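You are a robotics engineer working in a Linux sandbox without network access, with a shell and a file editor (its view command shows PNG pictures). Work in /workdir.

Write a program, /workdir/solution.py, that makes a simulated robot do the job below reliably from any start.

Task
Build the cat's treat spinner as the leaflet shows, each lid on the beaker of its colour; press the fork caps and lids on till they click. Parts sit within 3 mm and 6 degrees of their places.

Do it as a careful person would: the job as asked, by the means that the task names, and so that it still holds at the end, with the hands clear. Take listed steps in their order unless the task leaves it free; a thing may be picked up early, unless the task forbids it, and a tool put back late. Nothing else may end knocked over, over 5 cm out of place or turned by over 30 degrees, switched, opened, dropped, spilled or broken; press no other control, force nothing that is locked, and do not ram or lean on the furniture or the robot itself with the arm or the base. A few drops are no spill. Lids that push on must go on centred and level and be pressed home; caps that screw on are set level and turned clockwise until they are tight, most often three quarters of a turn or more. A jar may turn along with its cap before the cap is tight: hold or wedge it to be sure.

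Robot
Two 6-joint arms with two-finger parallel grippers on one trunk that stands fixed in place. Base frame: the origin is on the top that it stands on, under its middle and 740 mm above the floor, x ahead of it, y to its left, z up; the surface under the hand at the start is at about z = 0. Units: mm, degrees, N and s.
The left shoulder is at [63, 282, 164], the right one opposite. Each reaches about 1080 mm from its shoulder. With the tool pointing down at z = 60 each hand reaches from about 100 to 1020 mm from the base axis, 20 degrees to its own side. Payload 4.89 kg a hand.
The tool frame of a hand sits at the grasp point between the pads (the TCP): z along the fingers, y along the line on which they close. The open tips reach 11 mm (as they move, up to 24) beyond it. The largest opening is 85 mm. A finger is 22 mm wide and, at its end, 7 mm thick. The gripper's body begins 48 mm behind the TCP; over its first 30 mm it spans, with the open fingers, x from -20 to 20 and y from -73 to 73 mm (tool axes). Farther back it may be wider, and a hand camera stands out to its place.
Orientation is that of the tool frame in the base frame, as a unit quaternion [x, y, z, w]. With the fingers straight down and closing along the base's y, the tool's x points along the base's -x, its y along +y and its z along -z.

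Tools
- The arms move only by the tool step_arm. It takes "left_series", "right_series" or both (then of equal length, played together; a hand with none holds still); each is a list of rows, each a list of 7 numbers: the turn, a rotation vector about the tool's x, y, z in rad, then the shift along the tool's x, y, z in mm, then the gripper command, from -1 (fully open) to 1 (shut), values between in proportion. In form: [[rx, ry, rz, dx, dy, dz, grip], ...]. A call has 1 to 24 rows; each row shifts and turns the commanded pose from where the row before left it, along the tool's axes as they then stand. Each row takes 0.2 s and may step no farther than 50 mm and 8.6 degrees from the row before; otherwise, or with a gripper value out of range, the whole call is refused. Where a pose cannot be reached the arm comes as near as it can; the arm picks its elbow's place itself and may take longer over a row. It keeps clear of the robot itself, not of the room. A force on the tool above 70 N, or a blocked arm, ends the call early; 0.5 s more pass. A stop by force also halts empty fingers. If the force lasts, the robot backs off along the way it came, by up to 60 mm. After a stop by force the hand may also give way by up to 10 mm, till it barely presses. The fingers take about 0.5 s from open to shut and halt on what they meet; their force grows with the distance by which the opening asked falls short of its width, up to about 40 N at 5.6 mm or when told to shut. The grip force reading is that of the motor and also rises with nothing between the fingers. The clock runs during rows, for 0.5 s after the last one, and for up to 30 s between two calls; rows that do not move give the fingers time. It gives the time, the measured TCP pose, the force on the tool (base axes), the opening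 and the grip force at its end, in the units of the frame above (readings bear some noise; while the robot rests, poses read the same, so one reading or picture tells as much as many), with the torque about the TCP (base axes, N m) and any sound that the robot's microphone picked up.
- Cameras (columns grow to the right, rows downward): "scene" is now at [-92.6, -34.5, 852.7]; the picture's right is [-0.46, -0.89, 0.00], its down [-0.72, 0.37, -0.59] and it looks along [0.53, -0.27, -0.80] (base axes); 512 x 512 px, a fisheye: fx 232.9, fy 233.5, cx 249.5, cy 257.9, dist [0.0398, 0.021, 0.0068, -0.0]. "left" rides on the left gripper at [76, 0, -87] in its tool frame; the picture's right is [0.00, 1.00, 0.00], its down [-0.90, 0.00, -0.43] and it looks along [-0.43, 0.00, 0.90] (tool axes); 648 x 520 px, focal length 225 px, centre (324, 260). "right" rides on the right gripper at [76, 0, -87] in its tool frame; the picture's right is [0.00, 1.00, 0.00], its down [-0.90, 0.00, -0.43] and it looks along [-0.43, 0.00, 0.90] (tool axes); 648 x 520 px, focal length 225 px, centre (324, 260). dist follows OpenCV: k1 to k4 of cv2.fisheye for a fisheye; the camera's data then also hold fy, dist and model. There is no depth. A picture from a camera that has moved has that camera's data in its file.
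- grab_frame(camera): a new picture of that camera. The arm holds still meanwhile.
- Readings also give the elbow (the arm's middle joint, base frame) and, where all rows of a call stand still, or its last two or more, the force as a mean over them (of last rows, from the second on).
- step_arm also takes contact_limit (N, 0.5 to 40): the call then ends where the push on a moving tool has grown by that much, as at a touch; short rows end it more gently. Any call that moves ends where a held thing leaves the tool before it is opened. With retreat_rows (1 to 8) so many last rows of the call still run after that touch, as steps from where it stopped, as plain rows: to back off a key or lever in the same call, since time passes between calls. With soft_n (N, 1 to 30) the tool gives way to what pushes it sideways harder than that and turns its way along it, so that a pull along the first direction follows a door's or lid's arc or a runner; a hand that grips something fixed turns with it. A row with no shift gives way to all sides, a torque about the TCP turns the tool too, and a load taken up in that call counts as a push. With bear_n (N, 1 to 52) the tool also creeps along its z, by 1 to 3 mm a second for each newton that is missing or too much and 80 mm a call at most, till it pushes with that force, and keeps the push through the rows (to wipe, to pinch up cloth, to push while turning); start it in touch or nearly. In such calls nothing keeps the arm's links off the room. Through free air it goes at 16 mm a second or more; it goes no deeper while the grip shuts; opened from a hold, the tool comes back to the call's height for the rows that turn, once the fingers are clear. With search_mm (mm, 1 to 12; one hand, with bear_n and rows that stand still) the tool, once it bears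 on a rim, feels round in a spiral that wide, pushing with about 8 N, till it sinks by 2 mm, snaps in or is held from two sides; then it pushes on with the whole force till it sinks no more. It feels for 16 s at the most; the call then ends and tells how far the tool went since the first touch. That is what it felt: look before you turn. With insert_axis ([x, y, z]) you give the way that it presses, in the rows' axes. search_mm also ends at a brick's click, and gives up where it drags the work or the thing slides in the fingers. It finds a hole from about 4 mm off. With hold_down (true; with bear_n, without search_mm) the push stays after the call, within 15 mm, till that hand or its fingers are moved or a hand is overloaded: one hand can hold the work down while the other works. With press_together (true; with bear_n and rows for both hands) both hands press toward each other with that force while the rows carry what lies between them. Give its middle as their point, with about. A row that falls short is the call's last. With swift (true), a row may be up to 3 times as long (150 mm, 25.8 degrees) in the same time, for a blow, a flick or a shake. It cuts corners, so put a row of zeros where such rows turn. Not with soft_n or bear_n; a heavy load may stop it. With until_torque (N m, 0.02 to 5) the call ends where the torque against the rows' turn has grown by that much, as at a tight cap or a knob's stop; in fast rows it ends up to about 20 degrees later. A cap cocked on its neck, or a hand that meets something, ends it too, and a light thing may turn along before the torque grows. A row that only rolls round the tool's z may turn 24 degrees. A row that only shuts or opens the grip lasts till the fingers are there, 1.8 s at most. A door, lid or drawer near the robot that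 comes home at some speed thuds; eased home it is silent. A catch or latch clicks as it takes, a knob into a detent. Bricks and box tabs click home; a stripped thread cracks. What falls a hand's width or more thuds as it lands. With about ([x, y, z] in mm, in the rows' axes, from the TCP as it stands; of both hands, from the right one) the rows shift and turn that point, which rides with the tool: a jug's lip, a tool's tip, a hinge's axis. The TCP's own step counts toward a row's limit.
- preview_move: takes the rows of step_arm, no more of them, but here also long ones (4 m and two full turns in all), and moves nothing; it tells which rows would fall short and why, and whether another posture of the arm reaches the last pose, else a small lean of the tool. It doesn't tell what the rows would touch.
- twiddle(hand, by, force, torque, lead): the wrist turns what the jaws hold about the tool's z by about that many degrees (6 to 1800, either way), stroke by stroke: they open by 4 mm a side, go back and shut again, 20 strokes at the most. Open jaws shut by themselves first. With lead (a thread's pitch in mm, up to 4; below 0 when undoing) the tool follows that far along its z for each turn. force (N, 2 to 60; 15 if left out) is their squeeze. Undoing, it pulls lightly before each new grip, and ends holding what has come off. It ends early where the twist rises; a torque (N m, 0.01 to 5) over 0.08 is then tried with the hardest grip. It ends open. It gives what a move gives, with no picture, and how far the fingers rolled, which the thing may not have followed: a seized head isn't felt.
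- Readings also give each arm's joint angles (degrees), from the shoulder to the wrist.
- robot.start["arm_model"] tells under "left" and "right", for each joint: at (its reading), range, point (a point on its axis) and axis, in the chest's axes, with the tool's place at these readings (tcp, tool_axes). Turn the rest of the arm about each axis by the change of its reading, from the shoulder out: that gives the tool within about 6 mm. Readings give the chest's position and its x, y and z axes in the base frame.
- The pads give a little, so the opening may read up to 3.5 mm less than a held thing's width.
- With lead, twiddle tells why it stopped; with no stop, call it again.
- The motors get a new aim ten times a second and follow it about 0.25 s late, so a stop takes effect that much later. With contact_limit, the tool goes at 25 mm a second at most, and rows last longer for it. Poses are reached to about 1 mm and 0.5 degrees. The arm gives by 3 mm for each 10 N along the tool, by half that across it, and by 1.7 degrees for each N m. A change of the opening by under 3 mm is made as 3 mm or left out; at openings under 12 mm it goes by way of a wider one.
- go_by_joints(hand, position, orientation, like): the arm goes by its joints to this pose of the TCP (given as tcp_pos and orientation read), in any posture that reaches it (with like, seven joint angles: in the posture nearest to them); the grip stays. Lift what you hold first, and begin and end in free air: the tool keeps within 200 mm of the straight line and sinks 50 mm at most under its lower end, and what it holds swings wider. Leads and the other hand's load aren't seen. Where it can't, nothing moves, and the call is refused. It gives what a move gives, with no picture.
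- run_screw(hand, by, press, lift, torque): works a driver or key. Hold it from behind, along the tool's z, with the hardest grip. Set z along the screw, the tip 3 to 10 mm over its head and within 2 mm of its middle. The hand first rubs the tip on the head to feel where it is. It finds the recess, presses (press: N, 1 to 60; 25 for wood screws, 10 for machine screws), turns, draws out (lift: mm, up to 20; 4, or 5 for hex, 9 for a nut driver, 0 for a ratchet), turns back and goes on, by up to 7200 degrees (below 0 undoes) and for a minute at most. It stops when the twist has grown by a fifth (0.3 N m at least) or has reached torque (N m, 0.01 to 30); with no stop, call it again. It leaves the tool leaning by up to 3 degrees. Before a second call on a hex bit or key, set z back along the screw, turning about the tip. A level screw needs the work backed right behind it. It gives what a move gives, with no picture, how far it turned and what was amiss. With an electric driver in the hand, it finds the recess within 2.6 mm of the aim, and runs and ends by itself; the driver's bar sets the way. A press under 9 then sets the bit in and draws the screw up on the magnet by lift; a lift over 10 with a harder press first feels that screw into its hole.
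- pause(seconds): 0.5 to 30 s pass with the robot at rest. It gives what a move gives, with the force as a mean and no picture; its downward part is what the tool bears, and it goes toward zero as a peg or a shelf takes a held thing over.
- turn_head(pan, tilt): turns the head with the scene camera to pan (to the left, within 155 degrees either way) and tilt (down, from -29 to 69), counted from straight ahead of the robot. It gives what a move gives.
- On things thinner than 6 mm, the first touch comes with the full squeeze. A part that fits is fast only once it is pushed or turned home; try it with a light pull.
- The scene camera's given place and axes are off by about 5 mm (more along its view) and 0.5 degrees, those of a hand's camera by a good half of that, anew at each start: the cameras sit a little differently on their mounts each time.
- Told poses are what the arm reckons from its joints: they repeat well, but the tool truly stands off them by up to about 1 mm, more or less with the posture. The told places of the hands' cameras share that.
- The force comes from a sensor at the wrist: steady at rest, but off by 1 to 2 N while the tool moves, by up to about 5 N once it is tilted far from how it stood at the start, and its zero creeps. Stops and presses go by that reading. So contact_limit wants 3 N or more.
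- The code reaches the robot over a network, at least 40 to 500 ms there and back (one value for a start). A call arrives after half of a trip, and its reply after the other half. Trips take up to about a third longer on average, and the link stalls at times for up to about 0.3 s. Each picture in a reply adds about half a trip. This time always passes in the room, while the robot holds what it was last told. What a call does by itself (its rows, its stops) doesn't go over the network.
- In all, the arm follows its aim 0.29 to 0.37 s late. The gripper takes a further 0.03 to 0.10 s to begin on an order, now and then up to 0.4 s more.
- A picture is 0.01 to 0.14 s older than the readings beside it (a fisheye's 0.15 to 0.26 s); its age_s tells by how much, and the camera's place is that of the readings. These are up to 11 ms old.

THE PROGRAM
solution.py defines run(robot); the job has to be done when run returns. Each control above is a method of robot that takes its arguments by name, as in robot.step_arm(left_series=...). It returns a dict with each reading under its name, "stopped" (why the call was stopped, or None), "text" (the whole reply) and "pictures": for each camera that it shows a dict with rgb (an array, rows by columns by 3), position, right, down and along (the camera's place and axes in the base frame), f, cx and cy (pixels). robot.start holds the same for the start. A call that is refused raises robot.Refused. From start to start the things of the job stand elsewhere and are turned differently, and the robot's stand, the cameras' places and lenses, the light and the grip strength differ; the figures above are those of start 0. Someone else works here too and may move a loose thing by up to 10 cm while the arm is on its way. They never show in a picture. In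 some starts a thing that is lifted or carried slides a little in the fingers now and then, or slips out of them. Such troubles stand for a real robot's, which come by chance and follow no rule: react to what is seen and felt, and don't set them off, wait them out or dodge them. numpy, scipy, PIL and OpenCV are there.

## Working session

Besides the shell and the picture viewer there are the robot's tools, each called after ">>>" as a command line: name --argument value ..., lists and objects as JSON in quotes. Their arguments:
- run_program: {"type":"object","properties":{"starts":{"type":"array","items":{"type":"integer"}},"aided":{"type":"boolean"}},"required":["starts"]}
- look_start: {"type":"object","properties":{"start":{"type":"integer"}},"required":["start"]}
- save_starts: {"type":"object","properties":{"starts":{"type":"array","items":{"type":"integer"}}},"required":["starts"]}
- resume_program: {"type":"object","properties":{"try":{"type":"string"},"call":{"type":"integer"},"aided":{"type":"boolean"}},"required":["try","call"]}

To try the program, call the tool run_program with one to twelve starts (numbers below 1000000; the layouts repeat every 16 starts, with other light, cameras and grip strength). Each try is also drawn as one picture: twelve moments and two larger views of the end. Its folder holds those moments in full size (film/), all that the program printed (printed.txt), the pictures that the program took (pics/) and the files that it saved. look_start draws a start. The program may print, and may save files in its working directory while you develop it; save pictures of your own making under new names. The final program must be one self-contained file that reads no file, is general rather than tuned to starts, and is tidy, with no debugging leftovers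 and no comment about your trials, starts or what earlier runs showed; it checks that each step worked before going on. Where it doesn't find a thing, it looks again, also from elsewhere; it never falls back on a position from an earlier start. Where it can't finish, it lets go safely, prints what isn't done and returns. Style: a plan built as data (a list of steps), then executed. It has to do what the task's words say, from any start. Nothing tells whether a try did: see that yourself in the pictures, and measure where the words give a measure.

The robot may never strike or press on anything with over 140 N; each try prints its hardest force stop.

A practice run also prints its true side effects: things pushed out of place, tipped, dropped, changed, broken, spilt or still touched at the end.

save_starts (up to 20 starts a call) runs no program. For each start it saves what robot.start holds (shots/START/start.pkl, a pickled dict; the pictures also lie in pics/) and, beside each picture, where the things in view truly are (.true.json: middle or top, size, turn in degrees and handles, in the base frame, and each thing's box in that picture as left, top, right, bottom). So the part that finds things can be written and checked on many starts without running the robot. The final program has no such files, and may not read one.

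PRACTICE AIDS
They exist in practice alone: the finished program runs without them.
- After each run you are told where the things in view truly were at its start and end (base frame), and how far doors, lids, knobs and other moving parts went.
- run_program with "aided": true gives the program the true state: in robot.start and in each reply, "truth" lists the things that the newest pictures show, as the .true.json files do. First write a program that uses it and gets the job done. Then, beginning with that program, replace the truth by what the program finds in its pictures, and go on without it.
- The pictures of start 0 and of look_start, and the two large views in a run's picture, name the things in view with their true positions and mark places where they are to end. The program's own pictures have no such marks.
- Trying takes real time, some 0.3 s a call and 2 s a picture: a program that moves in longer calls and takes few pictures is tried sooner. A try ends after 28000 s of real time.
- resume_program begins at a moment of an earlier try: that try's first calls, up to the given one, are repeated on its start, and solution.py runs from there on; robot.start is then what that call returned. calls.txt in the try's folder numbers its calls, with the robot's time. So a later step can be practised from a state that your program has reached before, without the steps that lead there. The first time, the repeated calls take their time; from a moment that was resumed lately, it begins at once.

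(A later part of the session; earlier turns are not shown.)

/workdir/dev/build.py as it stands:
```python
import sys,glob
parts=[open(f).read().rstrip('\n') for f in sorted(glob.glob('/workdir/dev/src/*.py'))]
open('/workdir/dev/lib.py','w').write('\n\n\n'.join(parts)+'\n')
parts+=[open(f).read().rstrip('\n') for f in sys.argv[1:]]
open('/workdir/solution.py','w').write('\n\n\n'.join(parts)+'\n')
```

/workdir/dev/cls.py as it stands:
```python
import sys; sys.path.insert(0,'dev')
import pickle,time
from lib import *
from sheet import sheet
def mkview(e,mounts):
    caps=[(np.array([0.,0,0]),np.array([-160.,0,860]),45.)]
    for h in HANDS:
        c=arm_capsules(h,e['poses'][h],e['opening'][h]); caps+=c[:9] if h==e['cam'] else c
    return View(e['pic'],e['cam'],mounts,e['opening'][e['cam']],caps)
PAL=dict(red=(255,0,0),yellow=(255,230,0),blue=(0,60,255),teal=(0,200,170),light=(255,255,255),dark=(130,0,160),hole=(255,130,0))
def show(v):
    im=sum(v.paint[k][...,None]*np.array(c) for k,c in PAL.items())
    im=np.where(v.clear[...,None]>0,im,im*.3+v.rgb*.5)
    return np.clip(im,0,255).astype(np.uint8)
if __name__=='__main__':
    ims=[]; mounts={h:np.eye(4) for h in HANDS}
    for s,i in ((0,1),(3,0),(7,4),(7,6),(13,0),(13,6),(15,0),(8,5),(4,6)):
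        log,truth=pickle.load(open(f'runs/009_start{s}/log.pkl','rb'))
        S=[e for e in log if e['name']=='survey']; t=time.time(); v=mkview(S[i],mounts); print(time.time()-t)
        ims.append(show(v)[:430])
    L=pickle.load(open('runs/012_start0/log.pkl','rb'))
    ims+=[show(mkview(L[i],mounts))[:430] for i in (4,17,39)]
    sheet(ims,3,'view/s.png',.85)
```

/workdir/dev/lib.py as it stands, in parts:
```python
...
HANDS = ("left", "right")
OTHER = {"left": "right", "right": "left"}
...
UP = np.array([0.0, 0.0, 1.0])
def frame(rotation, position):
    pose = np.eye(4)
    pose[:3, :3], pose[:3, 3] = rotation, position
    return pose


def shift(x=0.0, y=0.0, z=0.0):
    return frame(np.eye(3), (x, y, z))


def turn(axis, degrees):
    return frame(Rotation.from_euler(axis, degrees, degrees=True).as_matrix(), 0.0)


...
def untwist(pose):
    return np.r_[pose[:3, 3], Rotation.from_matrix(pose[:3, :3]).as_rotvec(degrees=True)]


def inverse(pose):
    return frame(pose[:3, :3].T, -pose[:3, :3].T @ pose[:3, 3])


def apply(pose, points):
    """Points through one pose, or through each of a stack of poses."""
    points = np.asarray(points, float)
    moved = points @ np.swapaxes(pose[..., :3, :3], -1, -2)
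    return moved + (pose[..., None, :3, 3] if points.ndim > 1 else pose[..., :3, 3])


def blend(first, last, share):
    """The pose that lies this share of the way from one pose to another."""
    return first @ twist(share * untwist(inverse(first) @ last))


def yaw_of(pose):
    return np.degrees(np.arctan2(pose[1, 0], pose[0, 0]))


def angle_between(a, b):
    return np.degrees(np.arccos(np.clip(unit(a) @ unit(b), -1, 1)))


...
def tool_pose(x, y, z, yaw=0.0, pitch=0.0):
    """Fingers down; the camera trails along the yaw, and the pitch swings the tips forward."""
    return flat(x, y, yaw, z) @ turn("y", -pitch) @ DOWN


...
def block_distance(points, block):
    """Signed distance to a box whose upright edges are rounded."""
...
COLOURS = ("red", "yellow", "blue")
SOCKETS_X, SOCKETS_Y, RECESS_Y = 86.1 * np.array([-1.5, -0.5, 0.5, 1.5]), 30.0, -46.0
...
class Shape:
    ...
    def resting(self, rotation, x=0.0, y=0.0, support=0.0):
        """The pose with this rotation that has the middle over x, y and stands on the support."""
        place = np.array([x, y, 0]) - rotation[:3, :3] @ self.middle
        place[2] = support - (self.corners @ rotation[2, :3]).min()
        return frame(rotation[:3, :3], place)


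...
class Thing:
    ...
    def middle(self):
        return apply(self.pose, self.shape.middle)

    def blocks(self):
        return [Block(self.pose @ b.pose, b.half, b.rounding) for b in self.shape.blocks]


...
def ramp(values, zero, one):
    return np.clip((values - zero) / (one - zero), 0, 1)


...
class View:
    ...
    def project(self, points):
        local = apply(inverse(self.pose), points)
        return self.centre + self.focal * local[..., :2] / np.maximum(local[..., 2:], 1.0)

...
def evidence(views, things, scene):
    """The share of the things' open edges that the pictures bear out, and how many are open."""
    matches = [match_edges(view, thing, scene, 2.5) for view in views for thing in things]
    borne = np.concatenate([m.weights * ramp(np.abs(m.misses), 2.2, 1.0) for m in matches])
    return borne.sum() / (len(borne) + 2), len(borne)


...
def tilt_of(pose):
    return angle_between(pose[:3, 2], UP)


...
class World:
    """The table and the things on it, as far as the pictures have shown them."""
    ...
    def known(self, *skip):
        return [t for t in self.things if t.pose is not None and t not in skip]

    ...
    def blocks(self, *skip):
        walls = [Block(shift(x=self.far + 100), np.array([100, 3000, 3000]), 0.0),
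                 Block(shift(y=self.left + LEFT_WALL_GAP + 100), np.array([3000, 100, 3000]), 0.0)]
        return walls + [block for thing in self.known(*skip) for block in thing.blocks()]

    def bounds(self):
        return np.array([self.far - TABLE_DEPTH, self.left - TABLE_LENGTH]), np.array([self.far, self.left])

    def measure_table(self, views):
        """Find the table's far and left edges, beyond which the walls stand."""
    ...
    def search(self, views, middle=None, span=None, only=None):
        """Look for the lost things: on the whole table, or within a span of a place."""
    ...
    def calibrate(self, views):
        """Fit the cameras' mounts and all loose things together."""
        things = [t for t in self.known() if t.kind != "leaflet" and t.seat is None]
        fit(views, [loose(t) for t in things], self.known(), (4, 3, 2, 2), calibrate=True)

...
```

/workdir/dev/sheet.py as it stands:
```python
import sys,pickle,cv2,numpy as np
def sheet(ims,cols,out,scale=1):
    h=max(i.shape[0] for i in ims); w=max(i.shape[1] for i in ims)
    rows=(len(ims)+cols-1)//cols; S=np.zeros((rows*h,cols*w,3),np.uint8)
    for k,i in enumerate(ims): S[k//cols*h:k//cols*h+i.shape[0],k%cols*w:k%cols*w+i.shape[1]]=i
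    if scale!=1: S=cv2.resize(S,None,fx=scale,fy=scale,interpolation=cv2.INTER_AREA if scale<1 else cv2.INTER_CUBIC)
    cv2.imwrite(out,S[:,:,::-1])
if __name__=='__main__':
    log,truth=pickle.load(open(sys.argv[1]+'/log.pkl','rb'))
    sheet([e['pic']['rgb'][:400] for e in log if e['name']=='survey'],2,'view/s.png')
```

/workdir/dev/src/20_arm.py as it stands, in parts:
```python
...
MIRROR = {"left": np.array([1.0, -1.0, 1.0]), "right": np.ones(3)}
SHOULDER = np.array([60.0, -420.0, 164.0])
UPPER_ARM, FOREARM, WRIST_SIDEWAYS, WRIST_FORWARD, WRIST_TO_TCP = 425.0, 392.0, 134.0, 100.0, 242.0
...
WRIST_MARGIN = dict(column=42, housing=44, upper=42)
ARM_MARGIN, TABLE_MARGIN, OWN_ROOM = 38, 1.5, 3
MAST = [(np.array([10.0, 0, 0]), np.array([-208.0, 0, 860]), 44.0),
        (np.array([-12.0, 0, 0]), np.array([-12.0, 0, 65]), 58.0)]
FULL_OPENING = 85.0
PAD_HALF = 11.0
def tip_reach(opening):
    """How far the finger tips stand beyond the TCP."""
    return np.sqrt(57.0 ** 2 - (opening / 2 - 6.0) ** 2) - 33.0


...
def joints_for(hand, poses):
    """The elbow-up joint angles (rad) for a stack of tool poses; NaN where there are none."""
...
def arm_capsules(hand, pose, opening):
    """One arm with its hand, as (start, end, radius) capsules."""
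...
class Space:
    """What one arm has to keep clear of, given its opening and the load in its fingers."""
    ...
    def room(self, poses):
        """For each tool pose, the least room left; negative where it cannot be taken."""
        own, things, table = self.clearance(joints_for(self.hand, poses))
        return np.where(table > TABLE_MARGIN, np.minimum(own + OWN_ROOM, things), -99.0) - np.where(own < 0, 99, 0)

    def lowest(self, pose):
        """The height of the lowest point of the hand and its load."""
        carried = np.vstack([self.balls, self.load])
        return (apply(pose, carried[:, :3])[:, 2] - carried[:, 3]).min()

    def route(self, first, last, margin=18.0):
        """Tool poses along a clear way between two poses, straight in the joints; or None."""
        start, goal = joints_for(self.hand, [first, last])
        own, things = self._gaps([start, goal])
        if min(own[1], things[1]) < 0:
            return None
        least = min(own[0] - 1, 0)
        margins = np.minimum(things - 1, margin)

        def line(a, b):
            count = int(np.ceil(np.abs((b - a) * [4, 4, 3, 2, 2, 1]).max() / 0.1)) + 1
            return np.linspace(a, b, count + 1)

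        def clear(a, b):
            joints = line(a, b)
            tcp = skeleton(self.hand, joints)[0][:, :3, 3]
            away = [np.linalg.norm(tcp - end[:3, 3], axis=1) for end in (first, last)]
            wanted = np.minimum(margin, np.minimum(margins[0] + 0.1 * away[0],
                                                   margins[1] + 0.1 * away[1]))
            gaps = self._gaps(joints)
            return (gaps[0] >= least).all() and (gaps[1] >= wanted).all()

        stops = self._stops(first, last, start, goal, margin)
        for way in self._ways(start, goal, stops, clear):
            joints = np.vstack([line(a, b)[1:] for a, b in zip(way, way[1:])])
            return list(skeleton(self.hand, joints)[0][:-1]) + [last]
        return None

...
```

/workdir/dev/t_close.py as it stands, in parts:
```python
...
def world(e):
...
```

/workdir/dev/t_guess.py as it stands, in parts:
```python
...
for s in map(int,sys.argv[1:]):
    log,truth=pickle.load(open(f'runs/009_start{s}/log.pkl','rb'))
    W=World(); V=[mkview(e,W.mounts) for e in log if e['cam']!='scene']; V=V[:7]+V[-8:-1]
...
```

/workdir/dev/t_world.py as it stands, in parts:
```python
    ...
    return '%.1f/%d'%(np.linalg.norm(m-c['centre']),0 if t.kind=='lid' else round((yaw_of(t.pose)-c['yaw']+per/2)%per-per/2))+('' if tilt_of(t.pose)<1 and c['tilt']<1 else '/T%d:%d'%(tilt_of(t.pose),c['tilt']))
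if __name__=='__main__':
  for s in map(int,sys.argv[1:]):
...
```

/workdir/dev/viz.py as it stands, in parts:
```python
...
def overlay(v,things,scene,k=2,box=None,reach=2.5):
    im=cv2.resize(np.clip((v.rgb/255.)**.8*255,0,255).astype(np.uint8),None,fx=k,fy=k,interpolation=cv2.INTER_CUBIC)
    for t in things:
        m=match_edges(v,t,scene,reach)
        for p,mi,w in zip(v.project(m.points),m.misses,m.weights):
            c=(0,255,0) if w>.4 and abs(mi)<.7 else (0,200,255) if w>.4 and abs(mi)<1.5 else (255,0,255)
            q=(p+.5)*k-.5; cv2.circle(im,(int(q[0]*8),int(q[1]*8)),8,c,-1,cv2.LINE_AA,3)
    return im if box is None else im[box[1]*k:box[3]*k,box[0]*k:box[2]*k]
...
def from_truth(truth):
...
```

```bash
cd /workdir; python3 - <<'E'
p='dev/src/20_arm.py'; s=open(p).read()
s=s.replace("ARM_MARGIN, TABLE_MARGIN, OWN_ROOM = 38, 1.5, 3\n","ARM_MARGIN, LEAST_ROOM, AMPLE_ROOM, TRAVEL_HEIGHT = 38, 2.0, 6.0, 160.0\n")
s=s.replace('''        return np.where(table > TABLE_MARGIN, np.minimum(own + OWN_ROOM, things), -99.0) - np.where(own < 0, 99, 0)
''','''        return np.minimum.reduce([things, LEAST_ROOM + own / 2, 2.5 * table])
''')
s=s.replace("For each tool pose, the least room left; negative where it cannot be taken.","For each tool pose, the least room left; under LEAST_ROOM it should not be taken.")
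a=s.index("    def lowest(self"); b=s.index("    def route(self")
s=s[:a]+'''    def way_up(self, pose):
        """Poses that lead up to the height of travel, or as far as there is room: straight up if
        that is clear, else slanting back along the fingers."""
        carried = np.vstack([self.balls, self.load])
        rise = TRAVEL_HEIGHT - (apply(pose, carried[:, :3])[:, 2] - carried[:, 3]).min()
        if rise < 5:
            return [pose]
        back = pose[:3, 2] * (1, 1, 0) / min(pose[2, 2], -0.5)
        ways = []
        for slant in (0, 0.5, 1):
            way = [shift(*(height * (UP + slant * back))) @ pose
                   for height in np.linspace(0, rise, int(rise / 12) + 2)]
            room = self.room(way)
            ways.append(way[:np.cumprod(room >= min(room[0] - 0.3, LEAST_ROOM)).sum()])
        return max(ways, key=len)

'''+s[b:]
open(p,'w').write(s)
E
cat > dev/src/50_rig.py <<'E'
# ---------------------------------------------------------------- moving the arms

ROW_MM, ROW_DEGREES, CALL_ROWS = 48.0, 8.3, 24


class Rig:
    """The robot, with what was last asked of each arm and what it last read."""

    def __init__(self, robot):
        self.robot, self.reply, self.clicks = robot, robot.start, 0
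        self.offset = {hand: np.eye(4) for hand in HANDS}
        self.asked = {hand: self.pose(hand) for hand in HANDS}
        self.opening = {hand: FULL_OPENING for hand in HANDS}

    def pose(self, hand):
        rotation = Rotation.from_quat(self.reply[hand + "_orientation"]).as_matrix()
        return frame(rotation, self.reply[hand + "_tcp_pos"]) @ self.offset[hand]

    def width(self, hand):
        return self.reply[hand + "_grip_width"]

    def correct(self, hand, tool):
        """From now on read the hand's pose so that it agrees with this finer measure of it."""
        change = inverse(self.pose(hand)) @ tool
        self.offset[hand], self.asked[hand] = self.offset[hand] @ change, self.asked[hand] @ change

    def picture(self, hand):
        self._note(self.robot.grab_frame(camera=hand))
        return self.reply["pictures"][hand]

    def step(self, hand, poses, **options):
        """One call of step_arm; True if it ran to its end."""
        self._note(self.robot.step_arm(**{hand + "_series": self._rows(hand, poses)}, **options))
        whole = not (self.reply["stopped"] or "out of reach" in self.reply["text"])
        lag = np.abs(untwist(inverse(poses[-1]) @ self.pose(hand))) / np.repeat([1.5, 0.5], 3)
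        if not whole or "bear_n" in options:
            self.asked[hand] = self.pose(hand)
        elif "contact_limit" in options:
            self.asked[hand] = poses[-1]
        else:
            self.asked[hand] = blend(poses[-1], self.pose(hand), 1.0 if lag.max() > 1 else 0.25)
        return whole

    def follow(self, hand, way, pace=ROW_MM, **options):
        """Move through these poses in rows of at most pace mm; True if the hand got there."""
        poses = self._paced([self.asked[hand]] + list(way), pace)
        return all(self.step(hand, poses[i:i + CALL_ROWS], **options)
                   for i in range(0, len(poses), CALL_ROWS))

    def grip(self, hand, opening):
        self.opening[hand] = min(opening, FULL_OPENING)
        self.step(hand, [self.asked[hand]])
        return self.width(hand)

    def reachable(self, hand, pose):
        """Whether the robot itself finds the straight way to this pose within its reach."""
        rows = self._rows(hand, self._paced([self.asked[hand], pose], 20)[:CALL_ROWS])
        return "fall short" not in self.robot.preview_move(**{hand + "_series": rows})["text"]

    def _note(self, reply):
        self.reply = reply
        self.clicks += any(word in str(reply.get("heard")) for word in ("snap", "click"))

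    def _rows(self, hand, poses):
        grip = 1 - 2 * self.opening[hand] / FULL_OPENING
        steps = [untwist(inverse(a) @ b) for a, b in zip([self.asked[hand]] + poses, poses)]
        return [np.radians(s[3:]).tolist() + s[:3].tolist() + [float(grip)] for s in steps]

    @staticmethod
    def _paced(way, pace):
        steps = np.array([untwist(inverse(a) @ b) for a, b in zip(way, way[1:])])
        cost = np.maximum(np.linalg.norm(steps[:, :3], axis=1) / pace,
                          np.linalg.norm(steps[:, 3:], axis=1) / ROW_DEGREES) + 1e-6
        marks = np.linspace(0, cost.sum(), int(np.ceil(cost.sum())) + 1)[1:-1]
        places = np.interp(marks, np.r_[0, np.cumsum(cost)], np.arange(len(way)))
        return [blend(way[int(p)], way[int(p) + 1], p % 1) for p in places] + [way[-1]]
E
cat > dev/src/60_planner.py <<'E'
# ---------------------------------------------------------------- choosing grasps and places

Hold = namedtuple("Hold", "point yaw width cost seats")
Grasp = namedtuple("Grasp", "pose width cost seats")
Move = namedtuple("Move", "cost hand thing grasp width park goals")
Put = namedtuple("Put", "cost goal park")

# Where the pads may take each kind of part; with some holds it can only be set down elsewhere.
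HOLDS = dict(
    trough=[Hold((x, 0, 17), 0, 50, abs(x) / 25, True) for x in range(-80, 81, 20)],
    upright=[Hold((0, 0, z), yaw, width, abs(z - 100) / 40 + yaw / 90, z == 100)
             for z in (100, 56, 14) for yaw, width in ((0, 30), (90, 18))],
    beaker=[Hold((0, 0, z), yaw, 50, (70 - z) / 40 + (yaw > 0), (z, yaw) == (70, 0))
            for z, step in ((70, 30), (28, 15)) for yaw in range(0, 180, step)],
    cap=[Hold((0, 0, 10), 0, 36.8, 0, True), Hold((0, 0, 10), 90, 24, 1, False)],
    lid=[Hold((0, 0, 10), 0, 56.8, 0, True)])
LOWEST_TIPS = dict(trough=11.0, upright=3.0, beaker=3.0, cap=3.5, lid=3.5)
BITE, PLAY, MOST_TILT, MOST_SEATING_TILT = 12.0, 14.0, 62.0, 45.0
LOOKS_BACK, LIFT, HOVER = (130.0, 45.0), 14.0, 55.0
PARK_PANS, SWITCH_COST, FAILURE_COST = (0, -25, -50, 25), 0.4, 4.0


def raised(tool, width, floor):
    """The tool pose, raised where that is needed to keep the finger tips above a floor."""
    corners = [(x, y, tip_reach(width)) for x in (-PAD_HALF, PAD_HALF) for y in (-width / 2 - 7, width / 2 + 7)]
    return shift(z=max(floor - apply(tool, corners)[:, 2].min(), 0)) @ tool


def grasps_of(kind):
    """Tool poses in the part's frame, the handiest first."""
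    grasps = []
    for hold, tilt in itertools.product(HOLDS[kind], range(-165, 181, 15)):
        tool = tool_pose(*hold.point, hold.yaw, tilt) @ shift(z=BITE - tip_reach(hold.width))
        if abs(tilt) <= MOST_TILT:
            tool = raised(tool, hold.width, LOWEST_TIPS[kind])
        cost = hold.cost + (abs(tilt) / 15) ** 1.3 * (1.3 if tilt > 0 else 0.9)
        grasps.append(Grasp(tool, hold.width, cost, hold.seats and abs(tilt) <= MOST_SEATING_TILT))
    return sorted(grasps, key=lambda grasp: grasp.cost)


def spins_of(thing):
    """The turns about its axis that leave a part as it was."""
    return [turn("z", yaw) for yaw in range(0, 360, 15 if thing.kind == "lid" else 180)]


def steep(tool):
    """Whether the fingers point down well enough and close nearly level."""
    return angle_between(tool[:3, 2], -UP) <= MOST_TILT and abs(tool[2, 1]) < 0.2


def park_pose(hand, pan):
    x, y, z = apply(shift(*SHOULDER[:2]) @ turn("z", pan), (360, WRIST_SIDEWAYS, 400)) * MIRROR[hand]
    return tool_pose(x, y, z, pan * MIRROR[hand][1])


class Planner:
    """Picks the hand, the grasp and the other arm's place for each move of a part."""

    def __init__(self, world):
        self.world, self.failures, self.busy = world, [], None
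        self.pans = {hand: 0 for hand in HANDS}

    def space(self, hand, opening, other_pose, skip=(), load=None):
        other = arm_capsules(OTHER[hand], other_pose, FULL_OPENING)
        capsules = MAST + [(a, b, radius + ARM_MARGIN) for a, b, radius in other]
        return Space(hand, opening, self.world.blocks(*skip), capsules, load)

    def parks(self, hand):
        """The pans at which an idle arm can wait, and can get to from the middle one."""
        space = Space(hand, FULL_OPENING, self.world.blocks(), MAST)
        return [pan for pan in sorted(PARK_PANS, key=lambda pan: pan != self.pans[hand]) if pan == 0
                or space.room([park_pose(hand, p) for p in np.linspace(pan / 8, pan, 8)]).min() >= AMPLE_ROOM]

    def roomiest(self, hand, opening, ways, skip=()):
        """Of some ways, each a list of tool poses: the best one's cost, its index and the other
        arm's pan."""
        ways, best = np.array(ways), (np.inf, None, None)
        rolls = np.nan_to_num(np.abs(joints_for(hand, ways[:, 0])[:, 5]))
        handicaps = 0.2 * rolls + [self._failed(hand, way[0]) for way in ways]
        alone = Space(hand, opening, self.world.blocks(*skip), MAST).room(ways[:, 0]) >= LEAST_ROOM
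        for order, pan in enumerate(self.parks(OTHER[hand]) if alone.any() else []):
            hopeful = np.flatnonzero(alone & (handicaps + SWITCH_COST * bool(order) < best[0] - 0.5))
            if not len(hopeful):
                break
            space = self.space(hand, opening, park_pose(OTHER[hand], pan), skip)
            room = space.room(ways[hopeful].reshape(-1, 4, 4)).reshape(len(hopeful), -1).min(1)
            costs = np.where(room < LEAST_ROOM, np.inf, np.maximum(AMPLE_ROOM - room, 0))
            costs += handicaps[hopeful] + SWITCH_COST * bool(order)
            if costs.min() < best[0]:
                best = (costs.min(), hopeful[costs.argmin()], pan)
        return best

    def _failed(self, hand, tool):
        gaps = [np.abs(untwist(inverse(pose) @ tool)) for h, pose in self.failures if h == hand]
        return FAILURE_COST * sum(gap[:3].max() < 12 and gap[3:].max() < 12 for gap in gaps)

    def pick(self, hand, thing, grasp):
        """The best way to take a thing with this grasp, as a move without goals; or None."""
        tools = [thing.pose @ spin @ grasp.pose for spin in spins_of(thing)]
        tools = [raised(tool, grasp.width, 3.0) for tool in tools if steep(tool)]
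        if not tools:
            return None
        ways = [[tool, shift(z=LIFT) @ tool] + [tool @ shift(z=-back) for back in (20, 90) + LOOKS_BACK]
                for tool in tools]
        cost, index, pan = self.roomiest(hand, grasp.width + PLAY, ways)
        if index is None:
            return None
        cost += SWITCH_COST * (hand != self.busy)
        return Move(cost, hand, thing, inverse(thing.pose) @ tools[index], grasp.width, pan, None)

    def put(self, move, goals):
        """The best of these poses for the part, given how it is held; its cost is infinite if the
        hand cannot bring it to any."""
        goals = [goal for goal in goals if steep(goal @ move.grasp)]
        if not goals:
            return Put(np.inf, None, None)
        tools = [goal @ move.grasp for goal in goals]
        ways = [[shift(z=rise) @ tool for rise in (0, 25, HOVER + 20)] + [tool @ shift(z=-60)] for tool in tools]
        cost, index, pan = self.roomiest(move.hand, move.width + PLAY, ways, skip=[move.thing])
        return Put(cost, None if index is None else goals[index], pan)

    def seats(self, thing, grasp, seat):
        """The poses in which a part so held fills its seat."""
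        goals = [self.world.base.pose @ seat @ spin for spin in spins_of(thing)]
        if thing.kind == "lid":
            goals = [goal for goal in goals if abs((goal @ grasp)[:3, 1] @ self.world.base.pose[:3, 0]) < 0.13]
        return goals

    def direct(self, thing, seat, ceiling=np.inf):
        """The best move that takes a thing straight to its seat; or None."""
        best = None
        for grasp, hand in itertools.product(grasps_of(thing.kind), HANDS):
            move = grasp.seats and grasp.cost < ceiling and self.pick(hand, thing, grasp)
            if move and grasp.cost + move.cost < ceiling:
                cost = grasp.cost + move.cost + self.put(move, self.seats(thing, move.grasp, seat)).cost
                if cost < ceiling:
                    best, ceiling = move._replace(cost=cost), cost
        return best

    def free_spots(self, thing):
        """Places on the table that are well clear of all else, the handiest first."""
        low, high = self.world.bounds()
        spots = np.array([(x, y, 10) for x in np.arange(low[0] + 90, high[0] - 90, 30)
                          for y in np.arange(low[1] + 90, high[1] - 90, 30)])
        gap = np.min([block_distance(spots, b) for b in self.world.blocks(thing)], axis=0)
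        gap -= np.linalg.norm(thing.shape.corners[:, :2], axis=1).max()
        reach = np.sort([np.linalg.norm((spots - SHOULDER * MIRROR[hand])[:, :2], axis=1) for hand in HANDS], 0)
        cost = (ramp(gap, 75, 25) * 3 + ramp(reach[0], 360, 230) * 3 + ramp(reach[1], 650, 900) * 2
                + ramp(np.linalg.norm(spots[:, :2], axis=1), 300, 150) * 3
                + np.linalg.norm(spots - thing.middle, axis=1) / 300)
        chosen = []
        for spot in spots[gap > 25][np.argsort(cost[gap > 25])]:
            if len(chosen) < 8 and all(np.linalg.norm(spot - other) > 70 for other in chosen):
                chosen.append(spot)
        return chosen

    def rests_at(self, thing, grasp, spot):
        """The poses in which a part so held can be set down at a spot: standing if that can be
        done, else on its side."""
        for rest in (np.eye(4), *(turn(axis, angle) for axis in "xy" for angle in (90, -90))):
            if steep(rest @ grasp):
                return [thing.shape.resting(turn("z", yaw) @ rest, *spot[:2]) for yaw in range(0, 360, 30)]
        return []

    def relay(self, thing, seat=None):
        """A move that sets a thing down in a free place, standing or at least less upset than it
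        is, and where it can be taken to its seat; or None."""
        picks = []
        for grasp, hand in itertools.product(grasps_of(thing.kind), HANDS):
            if len(picks) < 8 and (steep(grasp.pose) or tilt_of(thing.pose) > 135):
                move = self.pick(hand, thing, grasp)
                picks += [move._replace(cost=move.cost + grasp.cost)] if move else []
        for spot, move in itertools.product(self.free_spots(thing), sorted(picks, key=lambda m: m.cost)):
            goals = self.rests_at(thing, move.grasp, spot)
            for _ in range(3):
                goal = self.put(move, goals).goal
                if goal is None:
                    break
                if seat is None or tilt_of(goal) > 1 or self._leads_on(thing, goal, seat):
                    return move._replace(goals=[goal])
                goals = [other for other in goals if abs(other[:3, 0] @ goal[:3, 0]) < 0.8]
        return None

    def _leads_on(self, thing, pose, seat):
        before, thing.pose = thing.pose, pose
        move = self.direct(thing, seat)
        thing.pose = before
        return move is not None
E
cat > dev/src/80_plan.py <<'E'
# ---------------------------------------------------------------- the plan

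Step = namedtuple("Step", "part seat entry push clicks host")
BEAKERS_X = (SOCKETS_X[1:] + SOCKETS_X[:-1]) / 2

# In the leaflet's order: each part's seat on the base, how far above it the part begins to enter,
# how hard it is pushed home (N), whether it clicks, and the kind of part that takes it.
PLAN = (
    [Step("trough", shift(0, RECESS_Y, 20), 7, 6, False, None)]
    + [Step("upright", shift(x, SOCKETS_Y, 9), 18, 14, False, None) for x in SOCKETS_X]
    + [Step(f"{colour} beaker", shift(x, SOCKETS_Y, 51), 19, 6, False, "upright")
       for colour, x in zip(COLOURS, BEAKERS_X)]
    + [Step("cap", shift(x, SOCKETS_Y, 116.5), 5.5, 24, True, "upright") for x in SOCKETS_X]
    + [Step(f"{colour} lid", shift(x, SOCKETS_Y, 123), 8, 24, True, "beaker")
       for colour, x in zip(COLOURS, BEAKERS_X)])
E
python3 dev/build.py; cat > dev/t_plan.py <<'E'
from viz import *
import json,glob,os
def layout(s):
    """world from truth (+ vision for lying parts)"""
    f=f'dev/world{s}.pkl'
    if os.path.exists(f): D=pickle.load(open(f,'rb'))
    else:
        log,truth=pickle.load(open(f'runs/009_start{s}/log.pkl','rb'))
        W=World(); V=[mkview(e,W.mounts) for e in log if e['cam']!='scene']; V=V[:7]+V[-8:-1]
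        W.measure_table(V); W.search(V); W.calibrate(V)
        for t in from_truth(truth):
            if t.kind=='lid': [x for x in W.things if x.name==t.name][0].pose=t.pose
        D=(W.far,W.left,[t.pose for t in W.things]); pickle.dump(D,open(f,'wb'))
    W=World(); W.far,W.left=D[:2]
    for t,p in zip(W.things,D[2]): t.pose=p
    return W
def desc(m):
    tool=m.thing.pose@m.grasp
    return '%s c%.1f t%d/%d p%d'%(m.hand[0],m.cost,angle_between(tool[:3,2],-UP),angle_between(m.grasp[:3,2],-UP),m.park)
if __name__=='__main__':
  for s in map(int,sys.argv[1:]):
    W=layout(s); P=Planner(W); out=[]; t0=time.time()
    for st in PLAN:
        C=[t for t in W.known() if t.name==st.part and t.seat is None]; txt=''
        for k in range(3):
            best=None
            for t in C:
                best=P.direct(t,st.seat,best.cost if best else np.inf) or best
            if best: break
            r=next((r for r in (P.relay(t,st.seat) for t in C) if r),None)
            if not r: break
            txt+='RELAY(%s %s->%s) '%(desc(r),r.thing.middle[:2].round(),r.goals[0][:2,3].round()); r.thing.pose=r.goals[0]
        if best:
            txt+=desc(best); P.busy=best.hand; put=P.put(best,P.seats(best.thing,best.grasp,st.seat)); txt+='/%d'%put.park; P.pans[OTHER[best.hand]]=put.park; t=best.thing
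        else: txt+='NONE %s'%C[0].middle.round(); t=C[0]
        t.seat=st.seat; t.pose=W.base.pose@st.seat
        out.append(st.part[0]+st.part.split()[-1][:2]+':'+txt)
    print(s,'%.0fs'%(time.time()-t0),' | '.join(out),flush=True)
E
(timeout 560 python3 dev/t_plan.py 0 1 2 3 4 5 > /tmp/a.txt 2>&1 & timeout 560 python3 dev/t_plan.py 15 6 7 8 9 13 > /tmp/b.txt 2>&1; wait); cat /tmp/a.txt /tmp/b.txt
```

```text
0 5s ttr:l c1.4 t14/14 p0/0 | uup:l c0.3 t0/0 p0/0 | uup:l c0.3 t0/0 p0/0 | uup:l c0.4 t0/0 p0/0 | uup:l c0.8 t0/0 p0/-25 | rbe:l c0.4 t0/0 p-25/-25 | ybe:r c0.7 t0/0 p0/0 | bbe:r c0.5 t0/0 p0/0 | cca:r c0.6 t0/0 p-25/0 | cca:l c0.6 t0/0 p-25/-25 | cca:l c0.2 t0/0 p-25/-25 | cca:l c0.4 t0/0 p-25/-25 | rli:l c0.2 t0/0 p-25/-25 | yli:r c2.8 t29/29 p0/0 | bli:l c1.2 t0/0 p0/-25
1 5s ttr:l c2.5 t14/14 p0/0 | uup:l c0.3 t0/0 p0/0 | uup:l c0.4 t0/0 p0/0 | uup:l c5.1 t49/29 p0/0 | uup:NONE [147. 187.  15.] | rbe:r c0.6 t0/0 p0/0 | ybe:r c0.5 t0/0 p0/0 | bbe:r c0.2 t0/0 p0/0 | cca:r c0.2 t0/0 p0/0 | cca:r c0.3 t0/0 p0/0 | cca:r c0.6 t0/0 p-25/0 | cca:r c0.8 t0/0 p-50/0 | rli:r c0.2 t0/0 p0/0 | yli:r c1.1 t14/14 p0/0 | bli:r c0.2 t0/0 p0/0
2 7s ttr:l c0.9 t0/0 p0/0 | uup:l c0.3 t0/0 p0/0 | uup:l c0.3 t0/0 p0/0 | uup:l c0.4 t0/0 p0/0 | uup:l c0.8 t0/0 p0/-25 | rbe:r c0.6 t0/0 p0/0 | ybe:RELAY(r c4.9 t30/29 p0 [ 192. -428.]->[ 348. -634.]) r c0.4 t0/0 p0/0 | bbe:r c0.4 t0/0 p0/0 | cca:r c0.3 t0/0 p0/0 | cca:r c0.7 t0/0 p0/0 | cca:l c0.7 t0/0 p-25/-25 | cca:l c4.2 t45/45 p-25/-25 | rli:r c1.5 t14/14 p0/0 | yli:r c0.2 t0/0 p0/0 | bli:r c0.2 t0/0 p0/0
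3 3s ttr:l c0.6 t0/0 p0/0 | uup:l c0.2 t0/0 p0/0 | uup:l c0.4 t0/0 p0/0 | uup:r c0.9 t0/0 p0/0 | uup:l c1.2 t0/0 p0/0 | rbe:l c0.6 t0/0 p-25/0 | ybe:r c0.6 t0/0 p0/0 | bbe:r c0.4 t0/0 p0/0 | cca:r c0.3 t0/0 p0/0 | cca:r c0.6 t0/0 p-50/0 | cca:l c0.6 t0/0 p0/0 | cca:l c0.4 t0/0 p0/0 | rli:r c0.5 t0/0 p0/0 | yli:r c0.1 t0/0 p0/0 | bli:r c2.4 t29/29 p0/0
4 6s ttr:r c2.5 t15/14 p-50/0 | uup:l c0.6 t0/0 p0/0 | uup:l c0.3 t0/0 p0/0 | uup:l c0.4 t0/0 p0/0 | uup:l c0.5 t0/0 p0/0 | rbe:l c0.3 t0/0 p0/0 | ybe:r c0.7 t0/0 p0/0 | bbe:RELAY(r c4.8 t29/29 p0 [ 206. -504.]->[ 374. -238.]) r c0.4 t0/0 p0/0 | cca:r c0.2 t0/0 p0/0 | cca:l c0.6 t0/0 p0/0 | cca:l c0.3 t0/0 p0/0 | cca:l c2.4 t29/29 p0/0 | rli:l c2.8 t14/14 p0/0 | yli:l c0.2 t0/0 p0/0 | bli:r c0.6 t0/0 p0/0
5 3s ttr:l c0.7 t0/0 p0/0 | uup:l c0.4 t0/0 p0/0 | uup:l c0.4 t0/0 p0/0 | uup:l c0.4 t0/0 p0/0 | uup:l c1.5 t15/14 p0/0 | rbe:r c0.6 t0/0 p0/0 | ybe:r c0.4 t0/0 p0/0 | bbe:r c0.5 t0/0 p0/0 | cca:l c0.7 t0/0 p0/0 | cca:l c0.3 t0/0 p0/0 | cca:l c0.4 t0/0 p0/0 | cca:l c2.8 t29/29 p0/0 | rli:l c0.2 t0/0 p0/0 | yli:r c3.1 t30/29 p0/0 | bli:r c0.2 t0/0 p0/0
15 12s ttr:r c1.1 t0/0 p-25/0 | uup:r c0.3 t0/0 p0/0 | uup:r c0.3 t0/0 p0/0 | uup:r c0.9 t0/0 p-25/0 | uup:r c2.1 t15/14 p25/0 | rbe:r c0.2 t0/0 p0/0 | ybe:RELAY(r c4.8 t45/45 p0 [ 166. -319.]->[290.  76.]) r c0.5 t0/0 p0/0 | bbe:r c0.4 t0/0 p0/0 | cca:r c0.1 t0/0 p0/0 | cca:r c0.2 t0/0 p0/0 | cca:r c0.5 t0/0 p0/0 | cca:RELAY(l c1.4 t15/14 p0 [ 36. 172.]->[290. 136.]) r c0.6 t0/0 p0/0 | rli:r c3.3 t29/29 p0/0 | yli:r c1.0 t14/14 p0/0 | bli:r c1.1 t14/14 p0/0
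6 6s ttr:l c0.8 t0/0 p0/0 | uup:l c0.2 t0/0 p0/0 | uup:l c0.3 t0/0 p0/0 | uup:l c0.4 t0/0 p0/0 | uup:l c2.9 t29/29 p0/0 | rbe:l c0.3 t0/0 p0/0 | ybe:l c0.6 t0/0 p-25/0 | bbe:l c0.6 t0/0 p-25/0 | cca:l c0.3 t0/0 p0/0 | cca:l c2.6 t29/29 p0/0 | cca:l c6.5 t44/45 p0/0 | cca:r c7.0 t29/30 p-50/0 | rli:r c1.0 t14/14 p0/0 | yli:l c2.2 t15/15 p0/0 | bli:r c0.6 t0/0 p0/0
7 4s ttr:l c0.8 t0/0 p0/0 | uup:r c0.9 t0/0 p0/0 | uup:l c0.7 t0/0 p0/0 | uup:l c0.4 t0/0 p0/0 | uup:l c0.7 t0/0 p0/0 | rbe:r c0.8 t0/0 p0/0 | ybe:r c0.4 t0/0 p0/0 | bbe:r c1.3 t15/14 p0/0 | cca:r c0.4 t0/0 p0/0 | cca:r c0.5 t0/0 p0/0 | cca:l c0.7 t0/0 p0/0 | cca:r c2.5 t14/15 p-50/0 | rli:r c0.2 t0/0 p0/0 | yli:r c1.1 t14/14 p0/0 | bli:r c2.4 t29/29 p0/0
8 3s ttr:l c0.7 t0/0 p0/0 | uup:l c0.1 t0/0 p0/0 | uup:l c0.2 t0/0 p0/0 | uup:l c0.7 t0/0 p0/-25 | uup:l c0.4 t0/0 p-25/-25 | rbe:r c0.8 t0/0 p0/0 | ybe:r c0.4 t0/0 p0/0 | bbe:r c0.5 t0/0 p0/0 | cca:r c0.3 t0/0 p0/0 | cca:r c0.5 t0/0 p0/0 | cca:l c0.5 t0/0 p-25/-25 | cca:l c0.4 t0/0 p-25/-25 | rli:r c1.6 t14/14 p0/0 | yli:r c2.5 t29/29 p0/0 | bli:r c0.2 t0/0 p0/0
9 5s ttr:l c1.0 t0/0 p0/0 | uup:r c0.6 t0/0 p0/0 | uup:r c0.3 t0/0 p0/0 | uup:r c0.4 t0/0 p0/0 | uup:r c0.8 t0/0 p-25/0 | rbe:r c0.2 t0/0 p0/0 | ybe:r c0.4 t0/0 p0/0 | bbe:r c0.4 t0/0 p0/0 | cca:r c0.1 t0/0 p0/0 | cca:r c0.1 t0/0 p0/0 | cca:r c0.7 t0/0 p-25/0 | cca:l c1.2 t0/0 p0/25 | rli:r c2.7 t29/29 p0/0 | yli:r c2.4 t29/29 p0/0 | bli:r c0.2 t0/0 p0/0
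13 5s ttr:l c0.7 t0/0 p0/0 | uup:l c0.2 t0/0 p0/0 | uup:l c1.2 t15/14 p0/0 | uup:l c2.3 t15/14 p0/0 | uup:l c0.1 t0/0 p0/0 | rbe:r c4.5 t45/44 p0/0 | ybe:r c0.6 t0/0 p0/0 | bbe:r c0.4 t0/0 p0/0 | cca:l c0.5 t0/0 p0/0 | cca:l c1.0 t15/14 p0/0 | cca:l c1.0 t14/14 p0/0 | cca:RELAY(r c4.4 t14/15 p0 [186. 351.]->[348. 190.]) l c0.1 t0/0 p0/0 | rli:l c0.1 t0/0 p0/0 | yli:l c0.5 t0/0 p-25/0 | bli:l c0.5 t0/0 p-50/0
```

```bash
cd /workdir; python3 - <<'E'
import sys; sys.path.insert(0,'dev')
from t_plan import *
W=layout(1); P=Planner(W)
for t in W.things: print(t.name,t.middle.round(),t.pose[:3,2].round(2),round(yaw_of(t.pose)))
log,truth=pickle.load(open(f'runs/009_start1/log.pkl','rb'))
V=[mkview(e,W.mounts) for e in log if e['cam']!='scene']
sheet([overlay(V[i],W.things[9:13],W.known(),2,(150,40,550,380)) for i in (1,2)],2,'view/s.png')
E
```

```text
base [302. -44.  13.] [-0. -0.  1.] -92
leaflet [639. -26. 133.] [ 0. -0.  1.] -92
trough [281. 289.  11.] [0. 0. 1.] 90
red lid [ 334. -305.    8.] [0. 0. 1.] 163
yellow lid [  87. -184.    8.] [0. 0. 1.] -18
blue lid [ 453. -374.    8.] [0. 0. 1.] -133
red beaker [ 430. -278.   40.] [-0.  0.  1.] -3
yellow beaker [ 455. -150.   40.] [-0.  0.  1.] 112
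blue beaker [ 325. -390.   40.] [0. 0. 1.] 166
upright [463.  -7.  56.] [0. 0. 1.] 33
upright [413. 196.  56.] [-0. -0.  1.] 5
upright [212. 234.  21.] [0.74 0.65 0.18] 0
upright [147. 187.  15.] [-0.48  0.88 -0.  ] -151
cap [125.  28.   8.] [ 0. -0.  1.] 87
cap [503.  59.   8.] [-0. -0.  1.] 8
cap [407. 393.   8.] [0. 0. 1.] 110
cap [376. 275.   8.] [ 0. -0.  1.] 61
```

View /workdir/view/s.png

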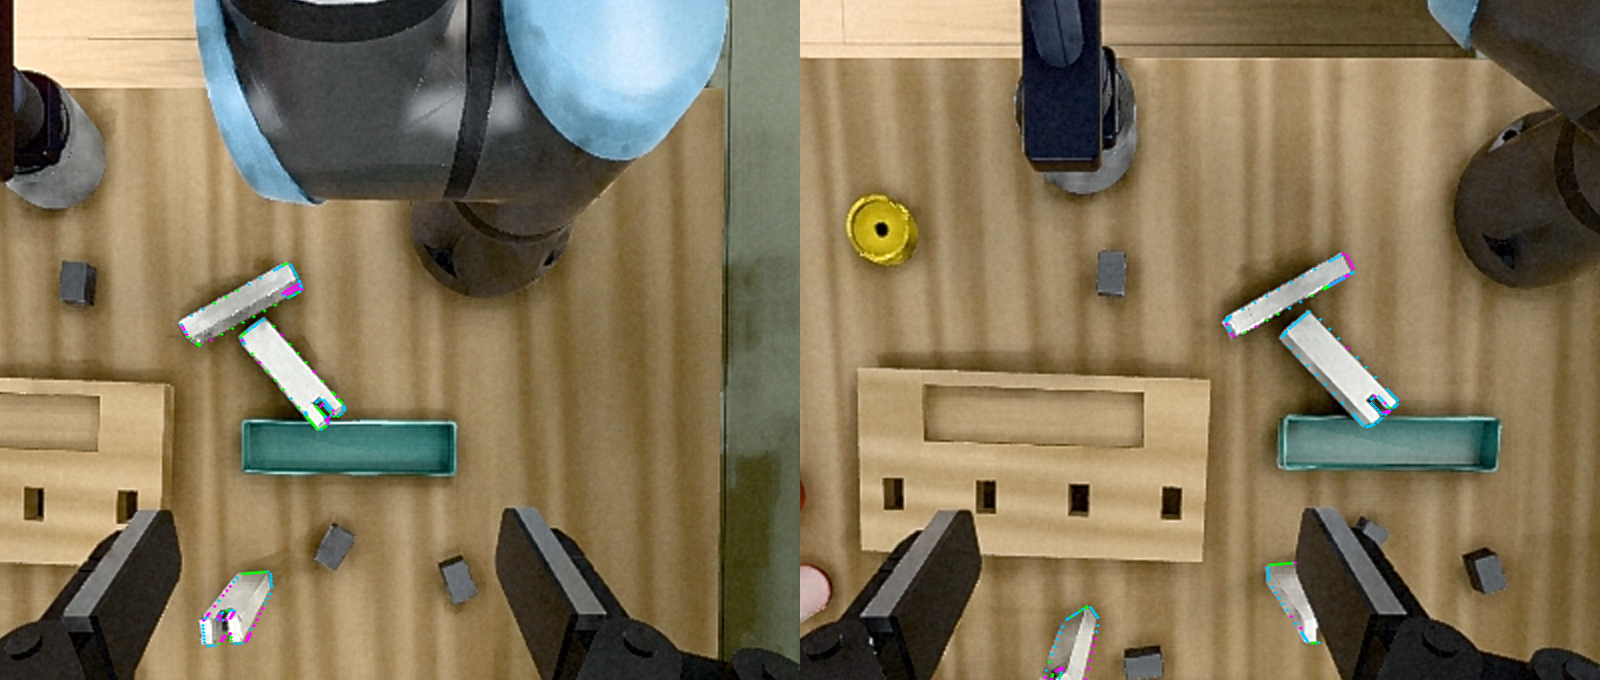

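```bash
cd /workdir; python3 - <<'E'
import sys; sys.path.insert(0,'dev')
from t_plan import *
W=layout(1); P=Planner(W)
log,truth=pickle.load(open(f'runs/009_start1/log.pkl','rb'))
print([t for t in truth if t['tilt']>5])
V=[mkview(e,W.mounts) for e in log if e['cam']!='scene']
W.calibrate(V)
t=W.things[12]; p=t.pose.copy(); q=p@shift(z=113)@turn('x',180)
ims=[]
for v in V:
    r=[]
    for x in (p,q):
        t.pose=x; e=evidence([v],[t],W.known()); r.append('%.2f/%d'%e)
    if e[1]>25:
        print(r)
        u=v.project(t.middle[None])[0].round().astype(int); 
        if 50<u[0]<598 and 50<u[1]<470: ims.append(cv2.resize(v.rgb[u[1]-50:u[1]+50,u[0]-50:u[0]+50],None,fx=4,fy=4,interpolation=cv2.INTER_CUBIC))
for x in (p,q):
    t.pose=x; print(evidence(V,[t],W.known()))
sheet(ims[:8],4,'view/s.png')
E
```

```text
[{'name': 'upright', 'centre': [147.0, 185.0, 15.0], 'size': [18.0, 30.0, 113.0], 'yaw': -151.0, 'tilt': 90, 'foot_top_z': [0.0, 30.0]}, {'name': 'upright', 'centre': [212.0, 233.0, 21.0], 'size': [18.0, 30.0, 113.0], 'yaw': 180.0, 'tilt': 80, 'foot_top_z': [0.0, 42.0]}]
['0.62/19', '0.65/44']
['0.62/73', '0.67/74']
['0.80/88', '0.67/84']
['0.58/22', '0.59/50']
['0.74/85', '0.70/76']
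['0.69/22', '0.47/56']
['0.67/58', '0.58/54']
['0.73/24', '0.63/64']
['0.62/88', '0.62/78']
['0.70/88', '0.65/85']
['0.70/30', '0.60/55']
['0.50/30', '0.45/58']
['0.77/58', '0.72/54']
['0.64/74', '0.65/75']
(np.float64(0.707565049169535), 759)
(np.float64(0.640660320815095), 907)
```

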